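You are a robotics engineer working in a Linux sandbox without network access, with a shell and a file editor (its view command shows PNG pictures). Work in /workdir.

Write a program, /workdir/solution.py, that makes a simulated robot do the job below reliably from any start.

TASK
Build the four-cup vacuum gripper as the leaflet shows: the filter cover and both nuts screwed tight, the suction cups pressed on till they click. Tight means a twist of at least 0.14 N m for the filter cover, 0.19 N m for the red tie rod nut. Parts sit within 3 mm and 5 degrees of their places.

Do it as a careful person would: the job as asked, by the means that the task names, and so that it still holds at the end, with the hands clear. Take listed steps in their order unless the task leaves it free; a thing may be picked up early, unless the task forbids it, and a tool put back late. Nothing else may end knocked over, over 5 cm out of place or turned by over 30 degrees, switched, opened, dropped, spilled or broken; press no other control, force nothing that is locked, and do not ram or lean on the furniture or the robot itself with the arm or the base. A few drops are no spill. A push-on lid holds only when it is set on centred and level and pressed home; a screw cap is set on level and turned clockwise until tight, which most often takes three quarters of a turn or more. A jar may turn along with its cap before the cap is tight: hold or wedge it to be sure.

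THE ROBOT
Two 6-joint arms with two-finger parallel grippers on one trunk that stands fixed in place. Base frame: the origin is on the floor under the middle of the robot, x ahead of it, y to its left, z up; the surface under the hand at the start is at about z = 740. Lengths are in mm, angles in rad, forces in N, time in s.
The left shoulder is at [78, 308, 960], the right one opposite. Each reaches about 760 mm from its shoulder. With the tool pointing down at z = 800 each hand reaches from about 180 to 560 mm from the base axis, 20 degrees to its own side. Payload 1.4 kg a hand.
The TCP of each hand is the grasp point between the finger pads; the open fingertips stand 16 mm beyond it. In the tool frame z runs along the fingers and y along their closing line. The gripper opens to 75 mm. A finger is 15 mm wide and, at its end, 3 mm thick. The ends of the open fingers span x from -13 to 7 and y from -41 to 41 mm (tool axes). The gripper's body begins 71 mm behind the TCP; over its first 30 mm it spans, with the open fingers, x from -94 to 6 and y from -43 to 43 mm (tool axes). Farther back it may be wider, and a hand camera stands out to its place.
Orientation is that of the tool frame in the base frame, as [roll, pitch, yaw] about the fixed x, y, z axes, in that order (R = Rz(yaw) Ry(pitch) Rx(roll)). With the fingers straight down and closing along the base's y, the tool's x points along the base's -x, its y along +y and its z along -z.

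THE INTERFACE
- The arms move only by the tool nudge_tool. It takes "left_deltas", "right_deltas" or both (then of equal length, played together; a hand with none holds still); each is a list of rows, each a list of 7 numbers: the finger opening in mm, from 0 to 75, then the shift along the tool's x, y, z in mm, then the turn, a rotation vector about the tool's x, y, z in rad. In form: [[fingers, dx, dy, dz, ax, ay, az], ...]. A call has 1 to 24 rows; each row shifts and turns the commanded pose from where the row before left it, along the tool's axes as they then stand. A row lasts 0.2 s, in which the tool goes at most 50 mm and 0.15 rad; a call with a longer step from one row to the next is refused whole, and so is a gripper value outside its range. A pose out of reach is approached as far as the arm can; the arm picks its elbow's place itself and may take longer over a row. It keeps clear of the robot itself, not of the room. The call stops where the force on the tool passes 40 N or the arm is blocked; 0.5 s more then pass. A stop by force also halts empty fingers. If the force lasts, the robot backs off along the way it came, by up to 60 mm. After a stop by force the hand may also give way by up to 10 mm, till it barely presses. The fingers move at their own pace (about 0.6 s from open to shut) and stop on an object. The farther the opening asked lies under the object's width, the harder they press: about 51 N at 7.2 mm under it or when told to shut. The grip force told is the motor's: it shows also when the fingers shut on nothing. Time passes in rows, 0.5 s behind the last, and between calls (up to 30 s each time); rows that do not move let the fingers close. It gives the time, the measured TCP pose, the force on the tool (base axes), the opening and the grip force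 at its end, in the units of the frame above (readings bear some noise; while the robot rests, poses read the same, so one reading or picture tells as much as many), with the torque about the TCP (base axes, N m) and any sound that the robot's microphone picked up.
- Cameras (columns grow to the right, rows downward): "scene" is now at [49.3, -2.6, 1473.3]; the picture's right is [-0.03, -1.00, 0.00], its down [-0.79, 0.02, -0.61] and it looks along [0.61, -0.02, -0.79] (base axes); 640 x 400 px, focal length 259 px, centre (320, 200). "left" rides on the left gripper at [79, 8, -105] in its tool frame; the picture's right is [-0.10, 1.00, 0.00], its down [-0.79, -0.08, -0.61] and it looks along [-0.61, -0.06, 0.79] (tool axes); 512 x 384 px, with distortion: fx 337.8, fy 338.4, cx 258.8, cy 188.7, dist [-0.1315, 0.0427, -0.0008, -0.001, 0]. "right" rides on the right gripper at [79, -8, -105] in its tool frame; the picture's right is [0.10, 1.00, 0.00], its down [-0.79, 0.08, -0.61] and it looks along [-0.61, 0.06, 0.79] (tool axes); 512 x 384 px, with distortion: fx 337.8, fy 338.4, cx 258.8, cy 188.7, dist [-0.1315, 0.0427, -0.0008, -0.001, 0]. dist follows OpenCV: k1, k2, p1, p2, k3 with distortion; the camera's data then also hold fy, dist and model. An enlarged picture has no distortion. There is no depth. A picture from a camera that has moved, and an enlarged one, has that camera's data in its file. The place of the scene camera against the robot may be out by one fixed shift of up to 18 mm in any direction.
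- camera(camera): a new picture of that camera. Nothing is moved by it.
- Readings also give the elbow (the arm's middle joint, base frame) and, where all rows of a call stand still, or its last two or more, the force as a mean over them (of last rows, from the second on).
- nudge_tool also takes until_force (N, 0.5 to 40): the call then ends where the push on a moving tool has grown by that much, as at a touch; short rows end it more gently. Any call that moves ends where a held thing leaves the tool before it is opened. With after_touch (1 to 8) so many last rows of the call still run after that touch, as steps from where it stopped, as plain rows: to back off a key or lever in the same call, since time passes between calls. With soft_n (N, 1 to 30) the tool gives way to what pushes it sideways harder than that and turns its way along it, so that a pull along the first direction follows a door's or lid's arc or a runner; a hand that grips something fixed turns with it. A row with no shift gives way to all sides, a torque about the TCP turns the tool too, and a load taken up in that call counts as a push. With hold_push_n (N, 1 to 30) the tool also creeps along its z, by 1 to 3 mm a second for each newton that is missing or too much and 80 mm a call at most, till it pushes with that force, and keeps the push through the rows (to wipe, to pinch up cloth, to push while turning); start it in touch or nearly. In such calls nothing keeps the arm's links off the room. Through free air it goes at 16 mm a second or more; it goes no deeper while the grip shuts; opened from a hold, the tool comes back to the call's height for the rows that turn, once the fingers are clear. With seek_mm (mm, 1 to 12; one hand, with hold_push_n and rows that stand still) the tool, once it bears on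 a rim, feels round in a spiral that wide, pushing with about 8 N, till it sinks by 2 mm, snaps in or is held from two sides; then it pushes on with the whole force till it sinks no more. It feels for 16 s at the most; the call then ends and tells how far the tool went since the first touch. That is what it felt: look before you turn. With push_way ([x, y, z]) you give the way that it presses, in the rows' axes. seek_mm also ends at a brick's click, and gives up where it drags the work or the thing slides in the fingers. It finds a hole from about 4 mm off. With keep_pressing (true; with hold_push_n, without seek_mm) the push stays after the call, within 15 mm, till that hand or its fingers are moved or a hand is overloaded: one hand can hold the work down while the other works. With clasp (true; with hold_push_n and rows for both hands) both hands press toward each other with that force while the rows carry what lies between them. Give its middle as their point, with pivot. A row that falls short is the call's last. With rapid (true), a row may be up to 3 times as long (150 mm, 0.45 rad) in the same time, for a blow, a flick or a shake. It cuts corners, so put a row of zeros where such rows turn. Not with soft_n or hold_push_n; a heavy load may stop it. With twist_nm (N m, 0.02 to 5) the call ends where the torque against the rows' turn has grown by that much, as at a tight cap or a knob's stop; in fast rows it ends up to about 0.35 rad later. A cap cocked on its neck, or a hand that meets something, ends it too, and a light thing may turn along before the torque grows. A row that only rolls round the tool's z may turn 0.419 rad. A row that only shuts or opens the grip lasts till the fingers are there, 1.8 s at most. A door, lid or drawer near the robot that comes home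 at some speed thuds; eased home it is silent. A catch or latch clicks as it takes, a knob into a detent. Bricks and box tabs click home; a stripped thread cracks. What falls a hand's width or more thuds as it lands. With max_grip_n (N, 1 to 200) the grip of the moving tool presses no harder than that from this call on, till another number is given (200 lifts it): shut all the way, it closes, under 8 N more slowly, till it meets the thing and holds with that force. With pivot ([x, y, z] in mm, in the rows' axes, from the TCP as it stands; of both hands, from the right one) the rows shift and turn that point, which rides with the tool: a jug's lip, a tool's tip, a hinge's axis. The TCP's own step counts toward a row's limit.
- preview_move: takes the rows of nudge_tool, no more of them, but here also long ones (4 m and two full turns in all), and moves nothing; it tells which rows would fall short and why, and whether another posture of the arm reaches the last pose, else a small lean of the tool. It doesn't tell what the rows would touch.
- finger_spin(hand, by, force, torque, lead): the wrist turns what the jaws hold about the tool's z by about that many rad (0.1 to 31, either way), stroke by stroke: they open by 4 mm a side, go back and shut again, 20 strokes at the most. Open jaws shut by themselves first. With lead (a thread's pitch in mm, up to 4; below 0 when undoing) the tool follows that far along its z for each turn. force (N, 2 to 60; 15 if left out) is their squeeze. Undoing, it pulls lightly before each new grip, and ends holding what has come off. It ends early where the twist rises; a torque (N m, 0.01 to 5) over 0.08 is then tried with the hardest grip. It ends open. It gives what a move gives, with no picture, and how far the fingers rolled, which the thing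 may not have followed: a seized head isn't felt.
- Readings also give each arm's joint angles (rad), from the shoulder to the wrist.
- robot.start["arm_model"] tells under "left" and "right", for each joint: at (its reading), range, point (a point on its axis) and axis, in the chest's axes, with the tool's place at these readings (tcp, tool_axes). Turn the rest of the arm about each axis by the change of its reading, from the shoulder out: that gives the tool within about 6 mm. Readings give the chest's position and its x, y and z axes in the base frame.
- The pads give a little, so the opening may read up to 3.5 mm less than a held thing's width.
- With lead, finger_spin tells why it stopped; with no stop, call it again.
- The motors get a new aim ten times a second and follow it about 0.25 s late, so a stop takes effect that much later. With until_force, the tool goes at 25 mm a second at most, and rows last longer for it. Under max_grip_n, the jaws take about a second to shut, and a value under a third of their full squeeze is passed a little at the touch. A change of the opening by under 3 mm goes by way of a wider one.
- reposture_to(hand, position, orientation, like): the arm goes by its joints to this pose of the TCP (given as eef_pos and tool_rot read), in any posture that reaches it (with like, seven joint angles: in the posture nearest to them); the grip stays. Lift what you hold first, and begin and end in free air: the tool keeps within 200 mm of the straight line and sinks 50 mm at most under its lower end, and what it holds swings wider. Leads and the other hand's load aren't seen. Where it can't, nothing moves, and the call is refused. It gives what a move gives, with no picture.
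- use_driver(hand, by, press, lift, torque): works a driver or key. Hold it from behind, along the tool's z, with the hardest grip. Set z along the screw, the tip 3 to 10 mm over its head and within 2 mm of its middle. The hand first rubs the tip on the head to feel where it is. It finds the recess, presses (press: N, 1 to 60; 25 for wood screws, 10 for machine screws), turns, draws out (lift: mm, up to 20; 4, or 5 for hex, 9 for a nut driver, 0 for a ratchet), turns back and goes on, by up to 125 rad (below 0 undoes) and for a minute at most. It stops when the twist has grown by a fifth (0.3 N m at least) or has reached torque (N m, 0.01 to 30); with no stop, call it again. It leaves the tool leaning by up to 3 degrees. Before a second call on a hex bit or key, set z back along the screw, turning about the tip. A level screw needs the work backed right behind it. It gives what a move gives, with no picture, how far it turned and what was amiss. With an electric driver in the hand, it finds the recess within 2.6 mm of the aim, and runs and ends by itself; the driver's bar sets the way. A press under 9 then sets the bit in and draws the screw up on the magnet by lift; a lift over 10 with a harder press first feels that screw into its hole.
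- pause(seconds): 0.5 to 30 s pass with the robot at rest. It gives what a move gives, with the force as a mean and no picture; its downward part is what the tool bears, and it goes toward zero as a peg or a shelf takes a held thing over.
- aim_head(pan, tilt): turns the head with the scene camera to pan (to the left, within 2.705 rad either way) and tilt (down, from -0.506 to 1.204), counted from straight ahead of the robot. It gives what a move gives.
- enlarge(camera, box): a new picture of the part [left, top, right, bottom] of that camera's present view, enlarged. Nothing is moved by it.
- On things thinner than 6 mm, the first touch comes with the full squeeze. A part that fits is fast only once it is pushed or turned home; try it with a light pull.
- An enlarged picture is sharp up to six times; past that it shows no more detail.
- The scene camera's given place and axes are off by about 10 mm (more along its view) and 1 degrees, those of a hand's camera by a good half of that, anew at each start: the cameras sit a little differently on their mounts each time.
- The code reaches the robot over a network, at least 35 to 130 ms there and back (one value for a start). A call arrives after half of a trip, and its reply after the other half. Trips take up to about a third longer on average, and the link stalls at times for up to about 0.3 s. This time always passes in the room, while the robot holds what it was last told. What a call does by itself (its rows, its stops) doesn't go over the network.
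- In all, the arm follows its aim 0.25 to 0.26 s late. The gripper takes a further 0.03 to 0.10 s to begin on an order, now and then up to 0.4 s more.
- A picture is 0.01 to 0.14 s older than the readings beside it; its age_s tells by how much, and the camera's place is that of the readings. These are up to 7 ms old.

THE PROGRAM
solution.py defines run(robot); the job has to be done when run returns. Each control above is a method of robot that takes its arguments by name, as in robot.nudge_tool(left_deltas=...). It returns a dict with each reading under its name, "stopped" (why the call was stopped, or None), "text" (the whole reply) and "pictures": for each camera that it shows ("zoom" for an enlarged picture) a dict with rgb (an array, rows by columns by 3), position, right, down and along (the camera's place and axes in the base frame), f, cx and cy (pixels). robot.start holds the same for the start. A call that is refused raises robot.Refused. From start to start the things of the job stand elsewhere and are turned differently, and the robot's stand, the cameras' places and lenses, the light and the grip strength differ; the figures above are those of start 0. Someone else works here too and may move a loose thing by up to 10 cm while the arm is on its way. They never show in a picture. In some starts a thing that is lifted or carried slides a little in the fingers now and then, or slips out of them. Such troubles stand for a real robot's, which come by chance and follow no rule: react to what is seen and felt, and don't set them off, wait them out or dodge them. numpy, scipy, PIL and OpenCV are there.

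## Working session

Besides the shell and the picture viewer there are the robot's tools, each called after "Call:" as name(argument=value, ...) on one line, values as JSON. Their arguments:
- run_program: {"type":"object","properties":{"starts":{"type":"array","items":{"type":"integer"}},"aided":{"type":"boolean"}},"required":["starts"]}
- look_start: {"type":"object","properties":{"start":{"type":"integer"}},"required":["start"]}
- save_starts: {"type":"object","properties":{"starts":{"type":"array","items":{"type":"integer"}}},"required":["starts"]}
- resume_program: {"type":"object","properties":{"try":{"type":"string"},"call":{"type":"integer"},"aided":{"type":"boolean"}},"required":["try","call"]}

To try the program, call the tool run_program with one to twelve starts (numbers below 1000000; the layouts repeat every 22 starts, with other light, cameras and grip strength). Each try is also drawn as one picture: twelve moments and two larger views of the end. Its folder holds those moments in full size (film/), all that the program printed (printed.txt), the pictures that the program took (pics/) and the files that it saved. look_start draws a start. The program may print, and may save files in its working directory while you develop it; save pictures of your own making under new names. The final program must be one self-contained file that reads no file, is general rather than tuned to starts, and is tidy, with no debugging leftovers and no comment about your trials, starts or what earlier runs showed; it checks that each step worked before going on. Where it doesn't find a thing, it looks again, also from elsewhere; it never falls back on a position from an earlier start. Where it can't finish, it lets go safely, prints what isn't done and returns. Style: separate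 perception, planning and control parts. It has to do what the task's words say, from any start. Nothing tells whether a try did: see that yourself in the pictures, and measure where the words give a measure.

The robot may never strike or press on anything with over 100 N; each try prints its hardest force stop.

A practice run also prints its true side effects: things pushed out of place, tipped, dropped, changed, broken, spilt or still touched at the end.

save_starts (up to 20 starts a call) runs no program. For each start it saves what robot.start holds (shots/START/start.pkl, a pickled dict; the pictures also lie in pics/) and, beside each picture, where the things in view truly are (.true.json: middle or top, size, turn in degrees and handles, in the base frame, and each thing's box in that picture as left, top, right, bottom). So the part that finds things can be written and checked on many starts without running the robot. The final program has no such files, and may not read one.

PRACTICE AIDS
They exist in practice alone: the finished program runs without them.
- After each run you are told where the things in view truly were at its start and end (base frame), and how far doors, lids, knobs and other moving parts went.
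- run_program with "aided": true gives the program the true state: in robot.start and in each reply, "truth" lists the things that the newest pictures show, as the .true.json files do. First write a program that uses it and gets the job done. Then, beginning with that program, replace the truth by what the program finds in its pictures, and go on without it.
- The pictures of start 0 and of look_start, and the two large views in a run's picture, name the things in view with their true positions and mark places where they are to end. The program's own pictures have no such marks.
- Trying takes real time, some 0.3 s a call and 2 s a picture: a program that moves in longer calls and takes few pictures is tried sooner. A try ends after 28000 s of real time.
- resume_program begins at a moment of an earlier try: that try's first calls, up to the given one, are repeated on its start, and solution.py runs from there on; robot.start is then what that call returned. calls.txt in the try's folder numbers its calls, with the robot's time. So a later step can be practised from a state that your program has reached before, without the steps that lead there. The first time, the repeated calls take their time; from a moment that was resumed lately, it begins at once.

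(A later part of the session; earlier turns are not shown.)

```bash
cd /workdir && wc -l src/*.py && cat src/k_build.py
```

```text
   203 src/a_base.py
   178 src/b_solids.py
   198 src/c_parts.py
   231 src/d_view.py
   424 src/e_find.py
   125 src/f_calibrate.py
   198 src/g_world.py
   536 src/h_plan.py
   215 src/i_control.py
   296 src/j_job.py
   342 src/k_build.py
  2946 total


# ======================================================================================
# Control: the steps of the leaflet
# ======================================================================================

ATTEMPTS, MOST_TRIES, MOST_STROKES = 7, 9, 90
SEEN, HIGHEST_SEAT = 0.47, 3.5

# A picture that makes no sense can also end in an error of the numerical libraries.
MISHAPS = (Setback, ValueError, IndexError, cv2.error)

# Feeling round for a mouth tilts these parts in the fingers, so it comes after so many plain tries, or never.
PLAIN_TRIES = {CARRIER: 2, KEEPER: 4, SPRING: MOST_TRIES, PLUNGER: MOST_TRIES}


class Builder(Handler):
    """Puts the parts in their places one after the other."""

    def __init__(self, robot):
        super().__init__(robot)
        self.to_do = list(SLOTS)

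    def build(self):
        self.persist(self.get_ready)
        checkpoint(self, 'ready')  #dev
        self.persist(self.set_up_flange)
        self.fill_slots()

    def fill_slots(self):
        while self.to_do:
            checkpoint(self, f'before {self.to_do[0].kind.name} {self.to_do[0].at[0]}')  #dev
            self.persist(lambda: self.place(self.to_do[0]))
            if self.to_do[0].kind.torque:
                checkpoint(self, f'screw {self.to_do[0].kind.name}')  #dev
                self.persist(lambda: self.screw(self.to_do[0]))
            del self.to_do[0]
        checkpoint(self, 'end')  #dev

    def persist(self, step):
        """Does a step; after a setback it frees the hands, looks at the table and does it again in another way."""
        for self.setbacks in range(ATTEMPTS):
            try:
                if self.setbacks:
                    self.free_hands()
                    self.survey()
                return step()
            except MISHAPS as setback:
                if not isinstance(setback, Setback): say('TRACEBACK', __import__('traceback').format_exc())  #dev
                say('SETBACK', setback)  #dev
                print(f'Setback: {setback}.')
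                self.world.failed_grips += self.grips_in_use
                self.grips_in_use = []
        raise Impasse

    def set_up_flange(self):
        """Stands the flange where the hands can screw on it, after clearing that place."""
        world, world.site = self.world, None
        _, site, in_the_way = min(building_sites(world, self.models), key=lambda site: site[0], default=(None,) * 3)
        if site is None:
            raise Setback('there is no room to build in')
        say('SITE', site.pose.p, round(site.pose.yaw / RAD), [part.kind.name for part in in_the_way])  #dev
        world.site = site.pose
        for part in in_the_way:
            if part in world.loose:
                self.set_aside(part)
        flange = self.put_down(*self.fetch([world.assembly], lambda planner: planner.seating_goals(site)))
        if norm(flange.pose.p - site.pose.p) > 12:
            raise Setback('the flange does not stand where it should')

    def find_assembly(self, arm, view=None):
        """Brings the pose of the assembly up to date with what a hand's camera sees."""
        assembly, view = self.world.assembly, view or arm.look()
        others = self.world.bodies(assembly) + ([arm.held.body] if arm.load else [])
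        fit = sight_assembly(view, assembly, others)
        shot(self, arm, view, [(assembly.shape, fit.motion * assembly.pose)], others, 'assembly')  #dev
        say('assembly', round(fit.support, 2), fit.count, tw(assembly.pose, fit.motion * assembly.pose), versus(assembly.at(fit.motion * assembly.pose)))  #dev
        if fit.support < 0.42:
            raise Setback('the flange is not where it was')
        self.world.replace(assembly, assembly.at(fit.motion * assembly.pose))
        return fit.motion * assembly.pose

    def height_over_seat(self, arm, slot):
        """How far over its seat a part that has been let go is seen, or None if it is not there."""
        view = arm.look()
        frame = self.find_assembly(arm, view)
        height, support = sight_height(view, self.world, frame, slot)
        seated = Thing(slot.kind, frame * Pose(None, slot.at))  #dev
        shot(self, arm, view, [(seated.shape, seated.pose.shifted(height * UP))], [(self.world.assembly_without(slot).shape, frame)], 'verify')  #dev
        say('VERIFY', slot.kind.name, round(height, 1), round(support, 2), versus(seated))  #dev
        if slot.kind.torque and support > SEEN:
            self.world.fill(slot, max(height, 0.0))
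        return height if support > SEEN else None

    def place(self, slot):
        """Fetches a part and joins it to the assembly. Where it is not seen in its place, the fingers feel for it and take it back."""
        world, kind, clear = self.world, slot.kind, max(HOVER, slot.depth - 20)
        if not world.parts(kind):
            self.search(kind)
        arm, grip = self.fetch(world.parts(kind), lambda planner: planner.seating_goals(world.seat(slot), slot.depth))
        for attempt in range(3):
            over = self.insert(arm, slot, grip)
            left_at, load, width = arm.pose, arm.load, arm.width
            world.fill(slot, max(0.0, over) if kind.torque else 0.0)
            self.let_go(arm, grip.opening, clear)
            height = self.height_over_seat(arm, slot)
            sunk = bool(slot.spring) and height is not None and height < -slot.rim / 2
            if kind.torque or (slot.captive if height is None else height < HIGHEST_SEAT and not sunk):
                return
            arm.descend(left_at.shifted(sunk * (3 - slot.rim - over) * UP), (20, 10, 0))
            arm.grip(0.0, max_grip_n=kind.squeeze)
            say('TAKE BACK', arm.width, width)  #dev
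            felt = abs(arm.width - width) < 1.2
            if not felt or attempt and height is None:
                self.let_go(arm, grip.opening, clear)
                if felt or slot.captive:
                    return
                world.vacate(slot)
                raise Setback(f'the {kind.name} has not stayed in its place')
            world.vacate(slot)
            arm.load = load
            arm.move(arm.pose.shifted((slot.depth + (1 + sunk) * slot.rim + 30) * UP), 5, -kind.weight)
            if sunk:
                world.vacate(slot.spring)
                self.to_do.insert(0, slot.spring)
                raise Setback('a spring has come off')
        raise Setback(f'the {kind.name} does not stay in its place')

    def insert(self, arm, slot, grip):
        """Slides the load into its place, starts it on its thread or presses it on; gives how far it is from its seat.
        After a miss the hand draws well back, looks again and tries where the mouth is now likeliest."""
        kind, misses = slot.kind, []
        join = self.start_thread if kind.torque else self.press_on if kind is CUP else self.slide_in
        self.hover(arm, slot, grip)
        for attempt in range(MOST_TRIES):
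            seated = self.line_up(arm, slot, grip)
            aim = seated.shifted(next_offset(misses))
            arm.descend(aim.shifted(slot.depth * UP), [slot.rim + 5] * bool(slot.rim) + [9, 5.5, 2.5])
            say('before', aim.p - seated.p, tw(seated.shifted(slot.depth * UP), arm.pose))  #dev
            misses.append(arm.pose.p - seated.p)
            joined = join(arm, slot, grip, aim, attempt >= PLAIN_TRIES.get(kind, 0))
            early = arm.pose.p[2] - seated.p[2] - slot.depth
            self.check_hold(arm)
            arm.relax()
            if joined:
                return arm.pose.p[2] - seated.p[2]
            if kind is SPRING:
                shift = self.lower_load(arm, np.clip(0.8 * (early + 0.25), -2.5, 2.5))
                misses = [miss + shift for miss in misses]
            above = seated.shifted((slot.depth + slot.rim + 14) * UP)
            arm.move(arm.pose.shifted((above.p[2] + 16 - arm.pose.p[2]) * UP), 5, -kind.weight)
            if kind.round:
                arm.move(above)
            else:
                self.hover(arm, slot, grip)
        raise Setback(f'the {kind.name} does not go into its place')

    def lower_load(self, arm, amount):
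        """Takes a load that has touched early to be so much lower, and thus farther along the camera's line of sight; gives that shift."""
        sight = unit(arm.held.middle - arm.model.camera(arm.q).p)
        shift = amount * sight / max(-sight[2], 0.5)
        arm.load = arm.load.at(arm.pose.inv() * arm.held.pose.shifted(shift))
        return shift

    def hover(self, arm, slot, grip):
        """Brings the load over its place; a bar stays aside, where it does not hide the assembly."""
        height = slot.depth + slot.rim
        if slot.kind.round:
            self.go(arm, arm.joints(grip.pose.shifted((height + 30) * UP)))
            arm.move(seating_pose(arm.load, slot, self.find_assembly(arm), grip.pose).shifted((height + 14) * UP))
        else:
            asides = [grip.pose.shifted(grip.pose.R @ (50, side, 0) * (1, 1, 0) + (height + 45) * UP) for side in (-55, 55)]
            self.go(arm, max((arm.model.joints(pose) for pose in asides), key=joint_slack))

    def line_up(self, arm, slot, grip):
        """Looks at the assembly and the load, and gives the tool pose that seats it."""
        frame = self.find_assembly(arm)
        recognised = self.inspect(arm)
        seated = seating_pose(arm.load, slot, frame, grip.pose)
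        if not recognised or angle_between(seated.axis, grip.pose.axis) > 15 * RAD:
            raise Setback(f'the {slot.kind.name} does not lie in the fingers as it should')
        if not slot.kind.round:
            arm.move(seated.shifted((slot.depth + 25) * UP), 10)
        return seated

    def slide_in(self, arm, slot, grip, seated, may_seek):
        """Lowers the load into the mouth of its place and slides it down."""
        def left_to_go():
            return arm.pose.p[2] - seated.p[2]

        arm.move(seated.shifted((slot.depth - (8.5 if slot.kind is SPRING else 7)) * UP), 2)
        say('  tap', tw(seated.shifted(slot.depth * UP), arm.pose), arm.read('wrist_force'))  #dev
        if may_seek and left_to_go() > slot.depth - 4.3:
            arm.seek(3.0)
            say('  seek', tw(seated.shifted(slot.depth * UP), arm.pose), arm.read('wrist_force'), first_line(self))  #dev
        if left_to_go() > slot.depth - 4.3:
            return False
        rise = self.planner().rise(arm.hand, seated, grip.opening)
        rise = min(rise, slot.kind.free_fall) if rise > 2 else 0.0
        arm.move(Pose(seated.R, (*arm.pose.p[:2], seated.p[2] + rise)), 6, 0.0 if rise else 1.5)
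        if left_to_go() > rise + 2.5:
            arm.press(7.0)
        say('  SHORT', slot.kind.name, round(rise, 1), tw(seated, arm.pose), arm.read('wrist_force'))  #dev
        return left_to_go() < max(rise + HIGHEST_SEAT, slot.kind.free_fall + 2)

    def turning_grips(self, arm, slot):
        world = self.world
        planner = Planner(world, self.models, world.things(world.assembly) + [world.assembly_without(slot)])
        return planner.turning_range(world.seat(slot), arm.hand)

    def start_thread(self, arm, slot, grip, seated, may_seek):
        """Sets the load on its thread, gives it a first turn and tries with a light pull whether it has taken."""
        arm.move(seated.shifted((slot.depth - 8) * UP), 2)
        say('  tap', tw(seated, arm.pose), arm.read('wrist_force'))  #dev
        if may_seek and arm.pose.p[2] - seated.p[2] > slot.depth - 0.7:
            arm.seek(2.5)
            say('  seek', tw(seated, arm.pose), arm.read('wrist_force'), first_line(self))  #dev
        arm.move(Pose(seated.R, arm.pose.p), push=0.0)
        span = self.planner().free_turn(grip)
        arm.roll(arm.pose.turned_about(rot_z(-span), arm.held.pose.p), 0.08, 4.0)
        say('  turned', round(span / RAD), tw(seated, arm.pose), arm.read('wrist_force'), arm.twist, first_line(self))  #dev
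        arm.relax()
        low = arm.pose
        arm.move(low.shifted(7 * UP))
        lifted = arm.pose.p[2] - low.p[2]
        say('  pull', tw(low, arm.pose), arm.read('wrist_force'))  #dev
        arm.move(low, onward=True)
        return lifted < 2.5

    def press_on(self, arm, slot, grip, seated, may_seek):
        """Sets a cup on its stud and, if that has entered it, presses till it clicks; not on if the hand is pushed aslant."""
        snaps = self.rig.snaps
        arm.move(seated.shifted((slot.depth - 8) * UP), 2)
        say('  tap', tw(seated, arm.pose), arm.read('wrist_force'), first_line(self))  #dev
        if self.rig.snaps == snaps and arm.pose.p[2] - seated.p[2] < slot.depth - 1.2:
            arm.seek(2.5)
            say('  seek', tw(seated, arm.pose), arm.read('wrist_force'), first_line(self))  #dev
            for push in (8, 12, 16):
                if self.rig.snaps == snaps and angle_between(arm.pose.axis, seated.axis) < 2 * RAD and norm(arm.pose.p - seated.p) < 7:
                    arm.press(push)
                    say('  press', push, tw(seated, arm.pose), arm.read('wrist_force'), arm.width, first_line(self))  #dev
        return self.rig.snaps > snaps

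    def regrip(self, arm, slot, squeeze):
        """Grips a part on its thread at the start of a stroke; gives its axis point and the angle of the stroke."""
        for _ in range(2):
            run = self.turning_grips(arm, slot)
            if len(run) < 3:
                raise Setback(f'the hand has no room to turn the {slot.kind.name}')
            if norm(arm.pose.twist_to(run[0].pose)[:3]) > 25:
                self.go(arm, arm.joints(run[0].pose.shifted(HOVER * UP)))
                self.find_assembly(arm)
        arm.roll(run[0].pose, 0.13, 0.0)
        seat = self.world.seat(slot).pose.p
        self.height_over_seat(arm, slot)
        shift = (self.world.seat(slot).pose.p - seat) * (1, 1, 0)
        if norm(arm.pose.p - run[0].pose.p - shift) > 1.5:
            arm.move(run[0].pose.shifted(shift))
        arm.grip(0.0, max_grip_n=squeeze)
        if abs(arm.width - slot.kind.grip[1]) > 4:
            self.let_go(arm, slot.kind.grip[1] + 11)
            raise Setback(f'the fingers missed the {slot.kind.name}')
        return arm.pose(PAD), (len(run) - 1) * DIRECTIONS[1]

    def screw(self, slot):
        """Turns a part down its thread with the hand that has the longer stroke, and tightens it once it resists."""
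        arm = max(self.arms.values(), key=lambda arm: len(self.turning_grips(arm, slot)) - 1.5 * arm.parked)
        resists, push, doubts, arm.opening = False, 9.0, 0, slot.kind.grip[1] + 11
        for _ in range(MOST_STROKES):
            axis, span = self.regrip(arm, slot, 45.0 if resists else 15.0)
            start, tight = arm.pose, False
            if resists:
                twist = self.tighten(arm, slot, [start.turned_about(rot_z(-angle), axis) for angle in np.arange(0.07, span, 0.07)], push)
                resists, tight = twist > 0.12, twist > 1.35 * slot.kind.torque
                push = min(push + 4 * resists, 21.0)
            else:
                resists = arm.roll(start.turned_about(rot_z(-span), axis), 0.1, 2.5, twist_nm=0.1) or arm.twist > 0.12
                say('stroke', round(span / RAD), tw(start, arm.pose), arm.twist, first_line(self))  #dev
            arm.relax()
            arm.grip(slot.kind.grip[1] + 11)
            if tight:
                self.let_go(arm, arm.opening)
                height, doubts = self.height_over_seat(arm, slot), doubts + 1
                if doubts > 2 or height is not None and height < HIGHEST_SEAT - 0.5:
                    self.world.fill(slot)
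                    return
        self.let_go(arm, arm.opening)
        raise Setback(f'the {slot.kind.name} does not get tight')

    def tighten(self, arm, slot, poses, push):
        """Turns in small steps, pressing down so that the flange stays put; gives the twist that was reached."""
        arm.press(push)
        twists = []
        for pose in poses:
            arm.play([arm.joints(pose)] * 2, onward=True)
            twists.append(arm.twist)
            if np.mean(twists[-3:]) > slot.kind.torque + 0.11 or np.sum(np.greater(twists, 0.16)) > 5:
                break
        say('TIGHTEN', push, np.array(twists), tw(poses[len(twists) - 1], arm.pose), first_line(self))  #dev
        return np.mean(twists[-3:])

    def finish(self):
        """Leaves both hands empty and clear, and tells what is not done."""
        def clear_away():
            self.free_hands()
            for arm in self.arms.values():
                self.park(arm)

        try:
            self.persist(clear_away)
        except Impasse:
            print('The hands could not be parked.')
        left = [slot.kind.name for slot in self.to_do]
        print('Not done: ' + ', '.join(left) + '.' if left else 'The vacuum gripper is built.')


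def seating_pose(load, slot, frame, near):
    """The tool pose, turned no more than need be from a given one, that has a load in its place."""
    held = near * load.pose
    if slot.kind.round:
        R = turn_onto(held.axis, frame.axis) @ held.R
    else:
        R = max((frame.R, frame.R @ rot_z(math.pi)), key=lambda R: R[:, 0] @ held.R[:, 0])
    return Pose(R, frame(slot.at)) * load.pose.inv()


def next_offset(misses, reach=1.2):
    """The level offset from an estimated place that is best tried next, when those before did not come within reach of it."""
    grid = np.array([(x, y, 0) for x in np.linspace(-5, 5, 41) for y in np.linspace(-5, 5, 41)])
    belief = (1 + (grid ** 2).sum(1) / 6) ** -3
    for miss in misses:
        belief *= 0.3 + 0.7 * ramp(np.linalg.norm((grid - miss)[:, :2], axis=1), reach - 0.4, reach + 0.4)
    return grid[np.argmax((cdist(grid, grid) < reach) @ belief)]


def run(robot):
    builder = Builder(robot)
    try:
        builder.build()
    except Impasse:
        print('This step has failed too often.')
    builder.finish()
```

```bash
cd /workdir && cat src/i_control.py src/j_job.py
```

```text
# ======================================================================================
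# Control: the robot's calls
# ======================================================================================

ROW_SHIFT, ROW_TURN, MOST_ROWS = 45.0, 0.14, 24
HAND_PICTURE, SCENE_PICTURE = vec(512, 384), vec(640, 400)


def picture_pose(picture):
    axes = np.c_[picture['right'], picture['down'], picture['along']]
    return Pose(Rotation.from_matrix(axes).as_matrix(), picture['position'])


class Rig:
    """The robot and its newest readings. If it stands askew at the table, its head shows at the start which way that is."""

    def __init__(self, robot):
        self.robot, self.reading, self.snaps = robot, robot.start, 0
        pan = float(robot.start['head pan, tilt'][0])
        self.facing = pan if abs(pan) > 0.35 else 0.0

    def call(self, name, **arguments):
        try:
            reply = getattr(self.robot, name)(**arguments)
        except self.robot.Refused as refusal:
            raise Setback(f'the robot refused {name}: {refusal}')
        if 'left_eef_pos' in reply:
            self.reading = reply
        self.snaps += any('heard' in line and ('snap' in line or 'click' in line) for line in reply['text'].splitlines())
        return reply

    def enlarge(self, camera, box):
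        return self.call('enlarge', camera=camera, box=[float(edge) for edge in box])['pictures']['zoom']

    def face_table(self):
        """Turns the head to the table; gives the pose of its camera, and overlapping boxes that cover the table in its picture."""
        self.call('aim_head', pan=self.facing, tilt=1.0)
        whole = self.call('camera', camera='scene')['pictures']['scene']
        view = View(whole, picture_pose(whole))
        corners = view.project([rot_z(self.facing) @ (x, y, TABLE_Z + 10) for x in (185, 880) for y in (-780, 780)])
        low, high = np.maximum(corners.min(0), 0), np.minimum(corners.max(0), SCENE_PICTURE)
        tile = SCENE_PICTURE / 4
        counts = np.ceil((high - low - (20, 15)) / (tile - (20, 15))).astype(int)
        starts = [np.linspace(low[k], high[k] - tile[k], counts[k]).round() for k in range(2)]
        return view.pose, [(u, v, u + tile[0], v + tile[1]) for v in starts[1] for u in starts[0]]

    def scan(self, boxes):
        return stitch([self.enlarge('scene', box) for box in boxes])


class Arm:
    """Moves one hand by its true pose, and looks through its camera.

    The joints are soft. `push` is the downward force that the hand is meant to put on what it touches, or
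    minus the weight that it carries; the command leads the joints by as much as they give way under it.
    A move counts from where the arm is; one that goes `onward` counts from where the last one was aimed,
    so that whatever a touch has kept the arm from doing is taken back."""

    def __init__(self, rig, hand):
        self.rig, self.hand, self.model = rig, hand, ArmModel(hand)
        self.lens = rig.reading['pictures'][hand]
        self.opening, self.balance, self.load, self.hold = 75.0, np.ones(3), None, None
        self.push, self.aim, self.stirred = 0.0, self.q, False
        self.parking = self.raised(rig.facing + SIDE[hand] * 0.55)

    def read(self, name):
        return self.rig.reading[f'{self.hand}_{name}']

    @property
    def read_pose(self):
        return Pose(Rotation.from_euler('xyz', self.read('tool_rot')).as_matrix(), self.read('eef_pos'))

    @property
    def q(self):
        pose = self.read_pose
        q = joints_for(self.hand, pose.R, pose.p)
        return np.delete(self.read('joint angles'), 2) if np.isnan(q).any() else q

    @property
    def pose(self):
        return self.model.tool(self.q)

    @property
    def width(self):
        return float(self.read('grip_width'))

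    @property
    def twist(self):
        """The torque against a clockwise turn."""
        return float(self.read('ft_torque')[2])

    @property
    def held(self):
        """The load at its place in the base frame."""
        return self.load.at(self.pose * self.load.pose)

    @property
    def parked(self):
        return np.abs(self.q - self.parking).max() < 0.1

    def joints(self, pose):
        q = self.model.joints(pose)
        if np.isnan(q).any():
            raise Setback('a pose is out of reach')
        return q

    def raised(self, swing, reach=290, height=190, lean=0.55):
        """The readings at which the hand is high over the table, in some direction from the shoulder."""
        return self.joints(Pose(tool_axes(swing, lean), shoulder(self.hand) + reach * heading(swing) + height * UP))

    def send(self, rows, **options):
        """Plays rows till they end or the robot stops; gives the reason for the stop, or None."""
        for first in range(0, len(rows), MOST_ROWS):
            reply = self.rig.call('nudge_tool', **{self.hand + '_deltas': rows[first:first + MOST_ROWS]}, **options)
            if reply['stopped']:
                self.push, self.aim = min(self.push, 0.0), self.q
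                return reply['stopped']
        return None

    def grip(self, opening, **options):
        self.opening = opening
        self.send([[float(opening)] + [0.0] * 6], **options)

    def play(self, path, push=None, onward=False, **options):
        """Goes through joint readings, one a row, and on the first rows changes over to a new push."""
        change = 0.0 if push is None else push - self.push
        pushes = self.push + change * np.minimum(1, np.arange(len(path) + 1) / min(len(path), 1 + abs(change) // 3))
        poses = [tool_pose(self.hand, q + giving(self.hand, q, -force * UP))
                 for q, force in zip([self.aim if onward else self.q] + list(path), pushes)]
        steps = [a.inv() * b for a, b in zip(poses, poses[1:])]
        self.push, self.aim, self.stirred = pushes[-1], path[-1], True
        return self.send([[float(value) for value in (self.opening, *step.p, *rotvec(step.R))] for step in steps], **options)

    def travel(self, corners, pace=1.0):
        """Goes through joint readings in straight lines of the joints."""
        path, last = [], self.q
        for corner in corners:
            for count in itertools.count(1):
                leg = list(np.linspace(last, corner, count + 1))
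                poses = [tool_pose(self.hand, q) for q in leg]
                steps = np.array([a.twist_to(b) for a, b in zip(poses, poses[1:])])
                if np.all(np.linalg.norm(steps.reshape(-1, 2, 3), axis=2) <= pace * vec(ROW_SHIFT, ROW_TURN)):
                    break
            path, last = path + leg[1:], corner
        return self.play(path)

    def move(self, goal, step=6.0, push=None, onward=False):
        """Goes to a pose in a straight line, by about so many mm a row, starting and ending gently."""
        start = self.model.tool(self.aim) if onward else self.pose
        twist, change = start.twist_to(goal), 0.0 if push is None else abs(push - self.push)
        count = math.ceil(max(norm(twist[:3]) / step, norm(twist[3:]) / (step * 0.005), change / 3, 3))
        shares = 0.5 - 0.5 * np.cos(np.r_[1:count + 1, count] * math.pi / count)
        return self.play([self.joints(start.nudged(twist * share)) for share in shares], push, onward)

    def descend(self, goal, heights):
        """Comes down toward a pose by stages; each one corrects what the friction of the joints has left."""
        for stage in [goal.shifted(height * UP) for height in heights]:
            self.move(stage)
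            for _ in range(2):
                if norm(self.pose.p - stage.p) > 4.0:
                    say('again', tw(self.pose, stage))  #dev
                    self.move(self.pose.nudged(0.6 * self.pose.twist_to(stage)), 1.5)
            if norm(self.pose.p - stage.p) > 6.0:
                self.move(self.pose.shifted(25 * UP))
                raise Setback('the hand does not get where it should')

    def press(self, push):
        self.move(self.model.tool(self.aim), push=push, onward=True)

    def seek(self, radius, push=5.0):
        """Lets the robot feel round for the mouth that the load rests beside, and push it in."""
        way = [float(value) for value in self.pose.R.T @ -UP]
        self.send([[float(self.opening)] + [0.0] * 6] * 2, hold_push_n=push, seek_mm=radius, push_way=way)
        force = self.read('wrist_force')[2]
        self.push, self.aim = force if force > 3 else 0.0, self.q

    def roll(self, goal, step, push=None, onward=False, **options):
        """Goes to a pose by turning evenly about the vertical, by about so many rad a row."""
        start = self.model.tool(self.aim) if onward else self.pose
        twist = start.twist_to(goal)
        count = max(2, math.ceil(norm(twist[3:]) / step), math.ceil(norm(twist[:3]) / 4))
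        return self.play([self.joints(start.nudged(twist * k / count)) for k in range(1, count + 1)], push, onward, **options)

    def relax(self):
        """Stops pressing on what the hand touches."""
        self.move(self.pose, push=0.0, onward=True)

    def box_around(self, points, least):
        """The part of the camera's plain picture, at least so many pixels wide, that shows some points."""
        local = self.model.camera(self.q).inv()(points)
        flat = local[:, :2] / np.maximum(local[:, 2:], 20)
        square = np.minimum((flat ** 2).sum(1, keepdims=True), 1.2)
        k1, k2 = self.lens['dist'][:2]
        pixels = flat * (1 + k1 * square + k2 * square ** 2) * self.lens['f'] + (self.lens['cx'], self.lens['cy'])
        size = HAND_PICTURE * np.clip((np.ptp(pixels, axis=0) / HAND_PICTURE).max(), least / HAND_PICTURE[0], 1)
        low = np.clip((pixels.min(0) + pixels.max(0) - size) / 2, 0, HAND_PICTURE - size)
        return (*low, *(low + size))

    def settle(self):
        """Waits till the arm, which trails its command, has come to rest."""
        for _ in range(4 * self.stirred):
            before = self.read_pose
            self.rig.call('pause', seconds=0.5)
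            if norm(self.read_pose.p - before.p) < 0.25:
                break
        self.stirred = False

    def look(self, points=None, least=128):
        """A view through the hand's camera, enlarged to the given points if there are any."""
        self.settle()
        box = (0, 0, *HAND_PICTURE) if points is None else self.box_around(points, least)
        screens = [(hand_shape(self.width, 0.7), self.model.mount.inv())]
        return View(self.rig.enlarge(self.hand, box), self.model.camera(self.q), self.balance, screens)


# ======================================================================================
# Control: getting ready, and handling the parts
# ======================================================================================

HOVER, FAR_REACH = 40.0, 665.0
SEARCH_POINTS = [(x, y, 0) for x in (410, 240, 70) for y in (-330, -110, 110, -550, 330, 550)]
SCAN_SWINGS, BOARD_REACH = {'left': (-1.2, 1.2), 'right': (1.2, -0.6)}, 570


class Handler:
    """Looks at the table, and takes and leaves things with either arm."""

    def __init__(self, robot):
        self.rig, self.grips_in_use, self.setbacks = Rig(robot), [], 0
        self.world = World(self.rig.facing)
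        self.arms = {hand: Arm(self.rig, hand) for hand in SIDE}
        self.models = {hand: arm.model for hand, arm in self.arms.items()}

    def planner(self, *without):
        return Planner(self.world, self.models, self.world.things(*without))

    def go(self, arm, q):
        """Brings an arm to some joint readings by a way that is clear, with the other arm out of that way."""
        for other in self.arms.values():
            if other is not arm:
                self.park(other)
        self.travel(arm, q)

    def travel(self, arm, q):
        load = arm.load.pose(box_surface(*arm.load.shape.box_corners[[0, -1]], 15)) if arm.load else NO_LOAD
        legs = self.planner().route(arm.hand, arm.q, q, max(arm.opening, arm.width), load)
        if legs is None:
            raise Setback('no clear way for the arm was found')
        stopped = arm.travel([corner for leg in legs if leg for corner in leg + leg[-1:]], 0.7 if arm.load else 1.0)
        if stopped:
            raise Setback(f'the arm was stopped on its way: {stopped}')

    def park(self, arm):
        if self.world.table is None:
            arm.travel([arm.parking])
        elif not arm.parked:
            self.travel(arm, arm.parking)

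    def survey(self):
        """Finds everything on the table anew."""
        for arm in self.arms.values():
            self.park(arm)
        pose, boxes = self.rig.face_table()
        in_view = [arm for arm in self.arms.values() if SIDE[arm.hand] * self.rig.facing > 0]
        self.world.read(self.scan_around(*in_view, pose, boxes) if in_view else self.rig.scan(boxes), pose)
        overview(self, self.world.view)  #dev

    def scan_around(self, arm, pose, boxes):
        """Scans the table past an arm that cannot leave the picture, by swinging it to one side and then to the other."""
        pictures, limbs = [], []
        for swing in np.add(SCAN_SWINGS[arm.hand], self.rig.facing):
            arm.travel([arm.raised(swing), arm.raised(swing, 520, 90, 0.7)])
            pictures.append(self.rig.scan(boxes))
            limbs.append(View(pictures[-1], pose).project([frame.p for frame in arm_frames(arm.hand, arm.q)]))
            arm.travel([arm.raised(swing)])
        self.park(arm)
        return merge(*pictures, limbs)

    def search(self, kind):
        """Looks for a part of which none is known, from the head and then through the hands' cameras."""
        self.survey()
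        for point in self.world.table.frame(SEARCH_POINTS):
            if self.world.parts(kind):
                return
            planner = self.planner()
            arm = self.arms[min(planner.hands, key=lambda hand: reach_of(hand, point))]
            for q in viewpoints(planner, arm.hand, [point], 1):
                arm.opening = 75.0
                self.go(arm, q)
                view = self.take_bearing(arm)
                self.world.add_round_parts(view, 1.0)
                shot(self, arm, view, self.world.bodies(), [], 'search')  #dev
        if not self.world.parts(kind):
            raise Setback(f'no {kind.name} is to be seen')

    def get_ready(self):
        """Finds the things on the table, and by the large ones where the hands truly are. An arm that is far from both boards stays parked."""
        world = self.world = World(self.rig.facing)
        self.survey()
        before = world.boards + [world.assembly]
        near = {hand: [board.pose.p for board in world.boards if reach_of(hand, board.pose.p) < BOARD_REACH] for hand in SIDE}
        for hand in filter(near.get, SIDE):
            self.calibrate(self.arms[hand], near[hand])
        self.survey()
        for old, new in zip(before, world.boards + [world.assembly]):
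            if norm(old.middle - new.middle) > 4 or abs(math.sin(old.pose.yaw - new.pose.yaw)) > 0.04:
                raise Setback(f'the {old.kind.name} has been moved')

    def calibrate(self, arm, boards):
        """Learns where a hand and its camera truly are, from views of the flange and of the boards at some points."""
        flange = self.world.assembly.pose.p
        arm.model.forget()
        arm.opening = 75.0
        for landmarks in [[flange]] + [[(flange + board) / 2, board] for board in boards]:
            for q in viewpoints(self.planner(), arm.hand, landmarks, 5):
                self.go(arm, q)
                if not arm.model.seat_weight.any():
                    self.find_fingers(arm)
                self.take_bearing(arm)
        say('calibrated', len(arm.model.sightings), np.array([norm(m) for m in arm.model.misfits()]))  #dev
        if len(arm.model.sightings) < 5 or not arm.model.seat_weight.any():
            raise Setback(f'the {arm.hand} camera does not recognise the table')

    def find_fingers(self, arm):
        shots = []
        for opening in (20.0, 75.0):
            arm.grip(opening)
            shots.append((arm.look().picture, arm.width))
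        seat, information, support = locate_fingers(shots[::-1], arm.model.mount)
        if support > 0.7:
            arm.model.learn_seat(seat, information)

    def take_bearing(self, arm):
        """Improves the model of an arm from what its camera sees now, and gives that view."""
        world, view = self.world, arm.look()
        if not arm.model.sightings:
            arm.balance = table_balance(view, world.ahead(TABLE_POINTS))
            view = View(view.picture, view.pose, arm.balance, view.screens)
        fit = locate_camera(view, world.bodies(world.leaflet), [world.leaflet.body], len(arm.model.sightings) < 5)
        if fit.support > 0.62:
            arm.model.learn(arm.q, view.pose, fit.information)
        view.pose = arm.model.camera(arm.q)
        return view

    def sight(self, arm, thing):
        """A thing at the pose where the hand's camera finds it, close to where it was thought to be."""
        view = arm.look(thing.pose(thing.shape.box_corners), 256)
        sighting = sight_part(view, thing, self.world)
        shot(self, arm, view, [sighting.thing.body], self.world.bodies(thing), 'sight')  #dev
        say('sight', thing.kind.name, round(sighting.fit.support, 2), round(float(sighting.share), 2), tw(thing.pose, sighting.thing.pose), versus(sighting.thing))  #dev
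        if sighting.fit.support < (0.35 if sighting.share > 0.22 else 0.5):
            self.world.forget(thing)
            raise Setback(f'the {thing.kind.name} is not where it was')
        return self.world.replace(thing, sighting.thing)

    def take(self, thing, grip):
        """Picks a thing up with the grip that comes closest to the planned one, unless a close look calls for a new plan."""
        arm, kind = self.arms[grip.hand], thing.kind
        arm.opening = grip.opening
        self.go(arm, arm.joints(grip.pose.shifted(HOVER * UP)))
        thing = self.sight(arm, thing)
        grip = self.planner(thing).grip_like(grip, thing)
        if grip is None:
            return False
        arm.opening = grip.opening
        clear = max(6.0, thing.top + 3 - grip.pose(FINGERTIP)[2]) if kind.round else 6.0
        arm.descend(grip.pose, (clear + 6, clear, 0))
        say('at grip', tw(arm.pose, grip.pose))  #dev
        arm.grip(0.0, max_grip_n=kind.squeeze)
        arm.load, arm.hold = pinched(grip.thing.at(arm.pose.inv() * grip.thing.pose), grip.place), grip
        self.world.remove(thing)
        if abs(arm.width - grip.place[1]) > 4:
            say('width', arm.width, grip.place[1])  #dev
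            self.let_go(arm, grip.opening)
            raise Setback(f'the fingers missed the {kind.name}')
        arm.move(arm.pose.shifted(HOVER * UP), 7, -kind.weight)
        self.inspect(arm)
        return True

    def check_hold(self, arm):
        if arm.width < arm.hold.place[1] - 8:
            kind, arm.load = arm.load.kind, None
            raise Setback(f'the {kind.name} has slipped out of the fingers')

    def inspect(self, arm):
        """Finds how the load lies in the fingers; tells whether it was recognised, less strictly with each setback."""
        held = arm.held
        view = arm.look(held.pose(held.shape.box_corners), 170)
        self.check_hold(arm)
        pose, support = sight_load(view, held, arm.pose, self.world.bodies())
        arm.load = held.at(arm.pose.inv() * pose)
        shot(self, arm, view, [arm.held.body], [], 'load')  #dev
        pad = Pose(None, arm.hold.place[0] * UP)  #dev
        say('load', round(support, 2), tw(arm.pose.inv() * held.pose * pad, arm.load.pose * pad), 'at', (arm.load.pose * pad).p, arm.width, versus(arm.held))  #dev
        return support > held.kind.clearness * (1 - 0.12 * self.setbacks)

    def let_go(self, arm, opening, rise=HOVER):
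        arm.grip(min(75.0, opening))
        arm.load = None
        arm.move(arm.pose.shifted(rise * UP), 8, 0.0)

    def put_down(self, arm, grip):
        """Leaves the load on the table, as near to the resting pose of the planned grip as the hand allows."""
        self.go(arm, arm.joints(grip.pose.shifted(25 * UP)))
        self.inspect(arm)
        pose, rise = self.planner().leaving_pose(arm.load, grip)
        say('put down', rise)  #dev
        arm.descend(pose.shifted(max(0.0, rise - 1.5) * UP), (11, 5))
        arm.move(pose.shifted((-2 if rise < 1.5 else rise - 1.5) * UP))
        arm.relax()
        rest = arm.held
        self.let_go(arm, grip.opening)
        return self.sight(arm, self.world.add(settled(rest, grip.thing)))

    def fetch(self, things, goals_of):
        """Takes one of some things of a kind, by way of stopovers if need be, with a grip that suits one of
        the goals that a planner is asked for. Gives the arm and the grip of that goal."""
        world, kind = self.world, things[0].kind
        for _ in range(12):
            planner = self.planner(*things * (not kind.round))
            goals = goals_of(planner)
            leg, nearest = planner.transfer(things, goals), min(things, key=remoteness)
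            drag = goals and self.is_too_far(nearest, leg, goals) and planner.without(nearest).drag(nearest)
            if drag:
                things = self.pull_closer(nearest, *drag)
                continue
            if leg is None:
                self.make_room(things, bool(goals))
                continue
            _, thing, taking, leaving = leg
            arm, last = self.arms[taking.hand], any(leaving is goal[0] for goal in goals)
            self.grips_in_use = [taking, leaving]
            say('PLAN', kind.name, thing.middle, desc(taking), '>', desc(leaving), round(leg[0], 1), 'final' if last else 'stop')  #dev
            if not self.take(thing, taking):
                things = [world.assembly if kind is FLANGE else world.loose[-1]]
            elif last:
                return arm, leaving
            else:
                things = [self.put_down(arm, leaving)]
        raise Setback(f'the {kind.name} could not be brought into the right grip')

    def is_too_far(self, thing, leg, goals):
        """Whether a thing is better drawn closer than taken with the best leg that was found, or after making room for it."""
        if not thing.kind.round:
            return thing.kind in HOLE_TOP and (leg is None or leg[0] > 3.2)
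        if remoteness(thing) < FAR_REACH:
            return False
        leg = leg or self.planner(*self.world.loose).transfer([thing], goals)
        return leg is None or leg[0] > 6 - self.setbacks

    def pull_closer(self, thing, drag, hand, start):
        """Draws a thing over the table with the shut fingers, unless a close look calls for a new plan; gives the parts of its kind as they then lie."""
        arm = self.arms[hand]
        say('PLAN', 'DRAG', thing.middle, hand, drag.end, drag.stroke, start.axis, drag.stages[-1].middle, round(drag.stages[-1].pose.yaw / RAD), 0, 'drag')  #dev
        arm.opening = 50.0
        self.go(arm, arm.joints(start.shifted(HOVER * UP)))
        seen = self.sight(arm, thing)
        alike = seen.pose.axis @ thing.pose.axis
        if (abs(alike) if thing.kind.reversible else alike) < 0.9:
            return self.world.parts(thing.kind)
        start = start.shifted(drag.point_on(seen) - drag.point_on(thing))
        self.world.forget(seen)
        arm.grip(0.0, max_grip_n=20.0)
        arm.descend(start, (15, 6))
        arm.move(start.shifted(-3 * UP), push=drag.PUSH)
        arm.move(start.shifted(drag.stroke - 3 * UP), 8, onward=True)
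        arm.relax()
        arm.move(arm.pose.shifted(HOVER * UP))
        self.world.loose.append(drag.stages[-1])
        self.survey()
        return self.world.parts(thing.kind)

    def set_aside(self, thing):
        self.put_down(*self.fetch([thing], lambda planner: planner.resting_goals(thing.kind)))

    def make_room(self, things, seat_is_free):
        """Sets aside a part that keeps the hand from some things, or from the assembly."""
        hindrance = self.planner().hindrance(things if seat_is_free else [self.world.assembly])
        say('HINDRANCE', hindrance and (hindrance.kind.name, hindrance.middle))  #dev
        if hindrance is None:
            raise Setback(f'no way was found to handle the {things[0].kind.name}')
        self.set_aside(hindrance)

    def free_hands(self):
        """Puts down whatever a hand still holds."""
        for arm in self.arms.values():
            if arm.load:
                arm.grip(0.0)
                if arm.width < arm.hold.place[1] - 8:
                    arm.load = None
                else:
                    self.grips_in_use = [onward_costs(self.planner().resting_goals(arm.load.kind))(arm.hold)[1] or arm.hold]
                    self.put_down(arm, *self.grips_in_use)


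def pinched(load, place):
    """A load as the closing fingers leave it: midway between them and square to their pads."""
    if not load.kind.round and place != FLANGE_NECK:
        point, across = load.pose((load.pose.inv()(PAD)[0], 0, place[0])), load.pose.R[:, 1]
        turn = turn_onto(across, vec(0, math.copysign(1, across[1]), 0))
    else:
        point, turn = load.pose(place[0] * UP), turn_onto(load.pose.axis, load.pose.axis * (1, 0, 1))
    return load.at(load.pose.turned_about(turn, point).shifted((0, -point[1], 0)))


def settled(thing, planned):
    """A thing that has been let go near a planned resting pose, as it comes to rest."""
    pose = Pose(turn_onto(thing.pose.axis, planned.pose.axis) @ thing.pose.R, planned.pose.p)
    return thing.at(pose.shifted((thing.middle - pose(thing.shape.middle)) * (1, 1, 0)))
```

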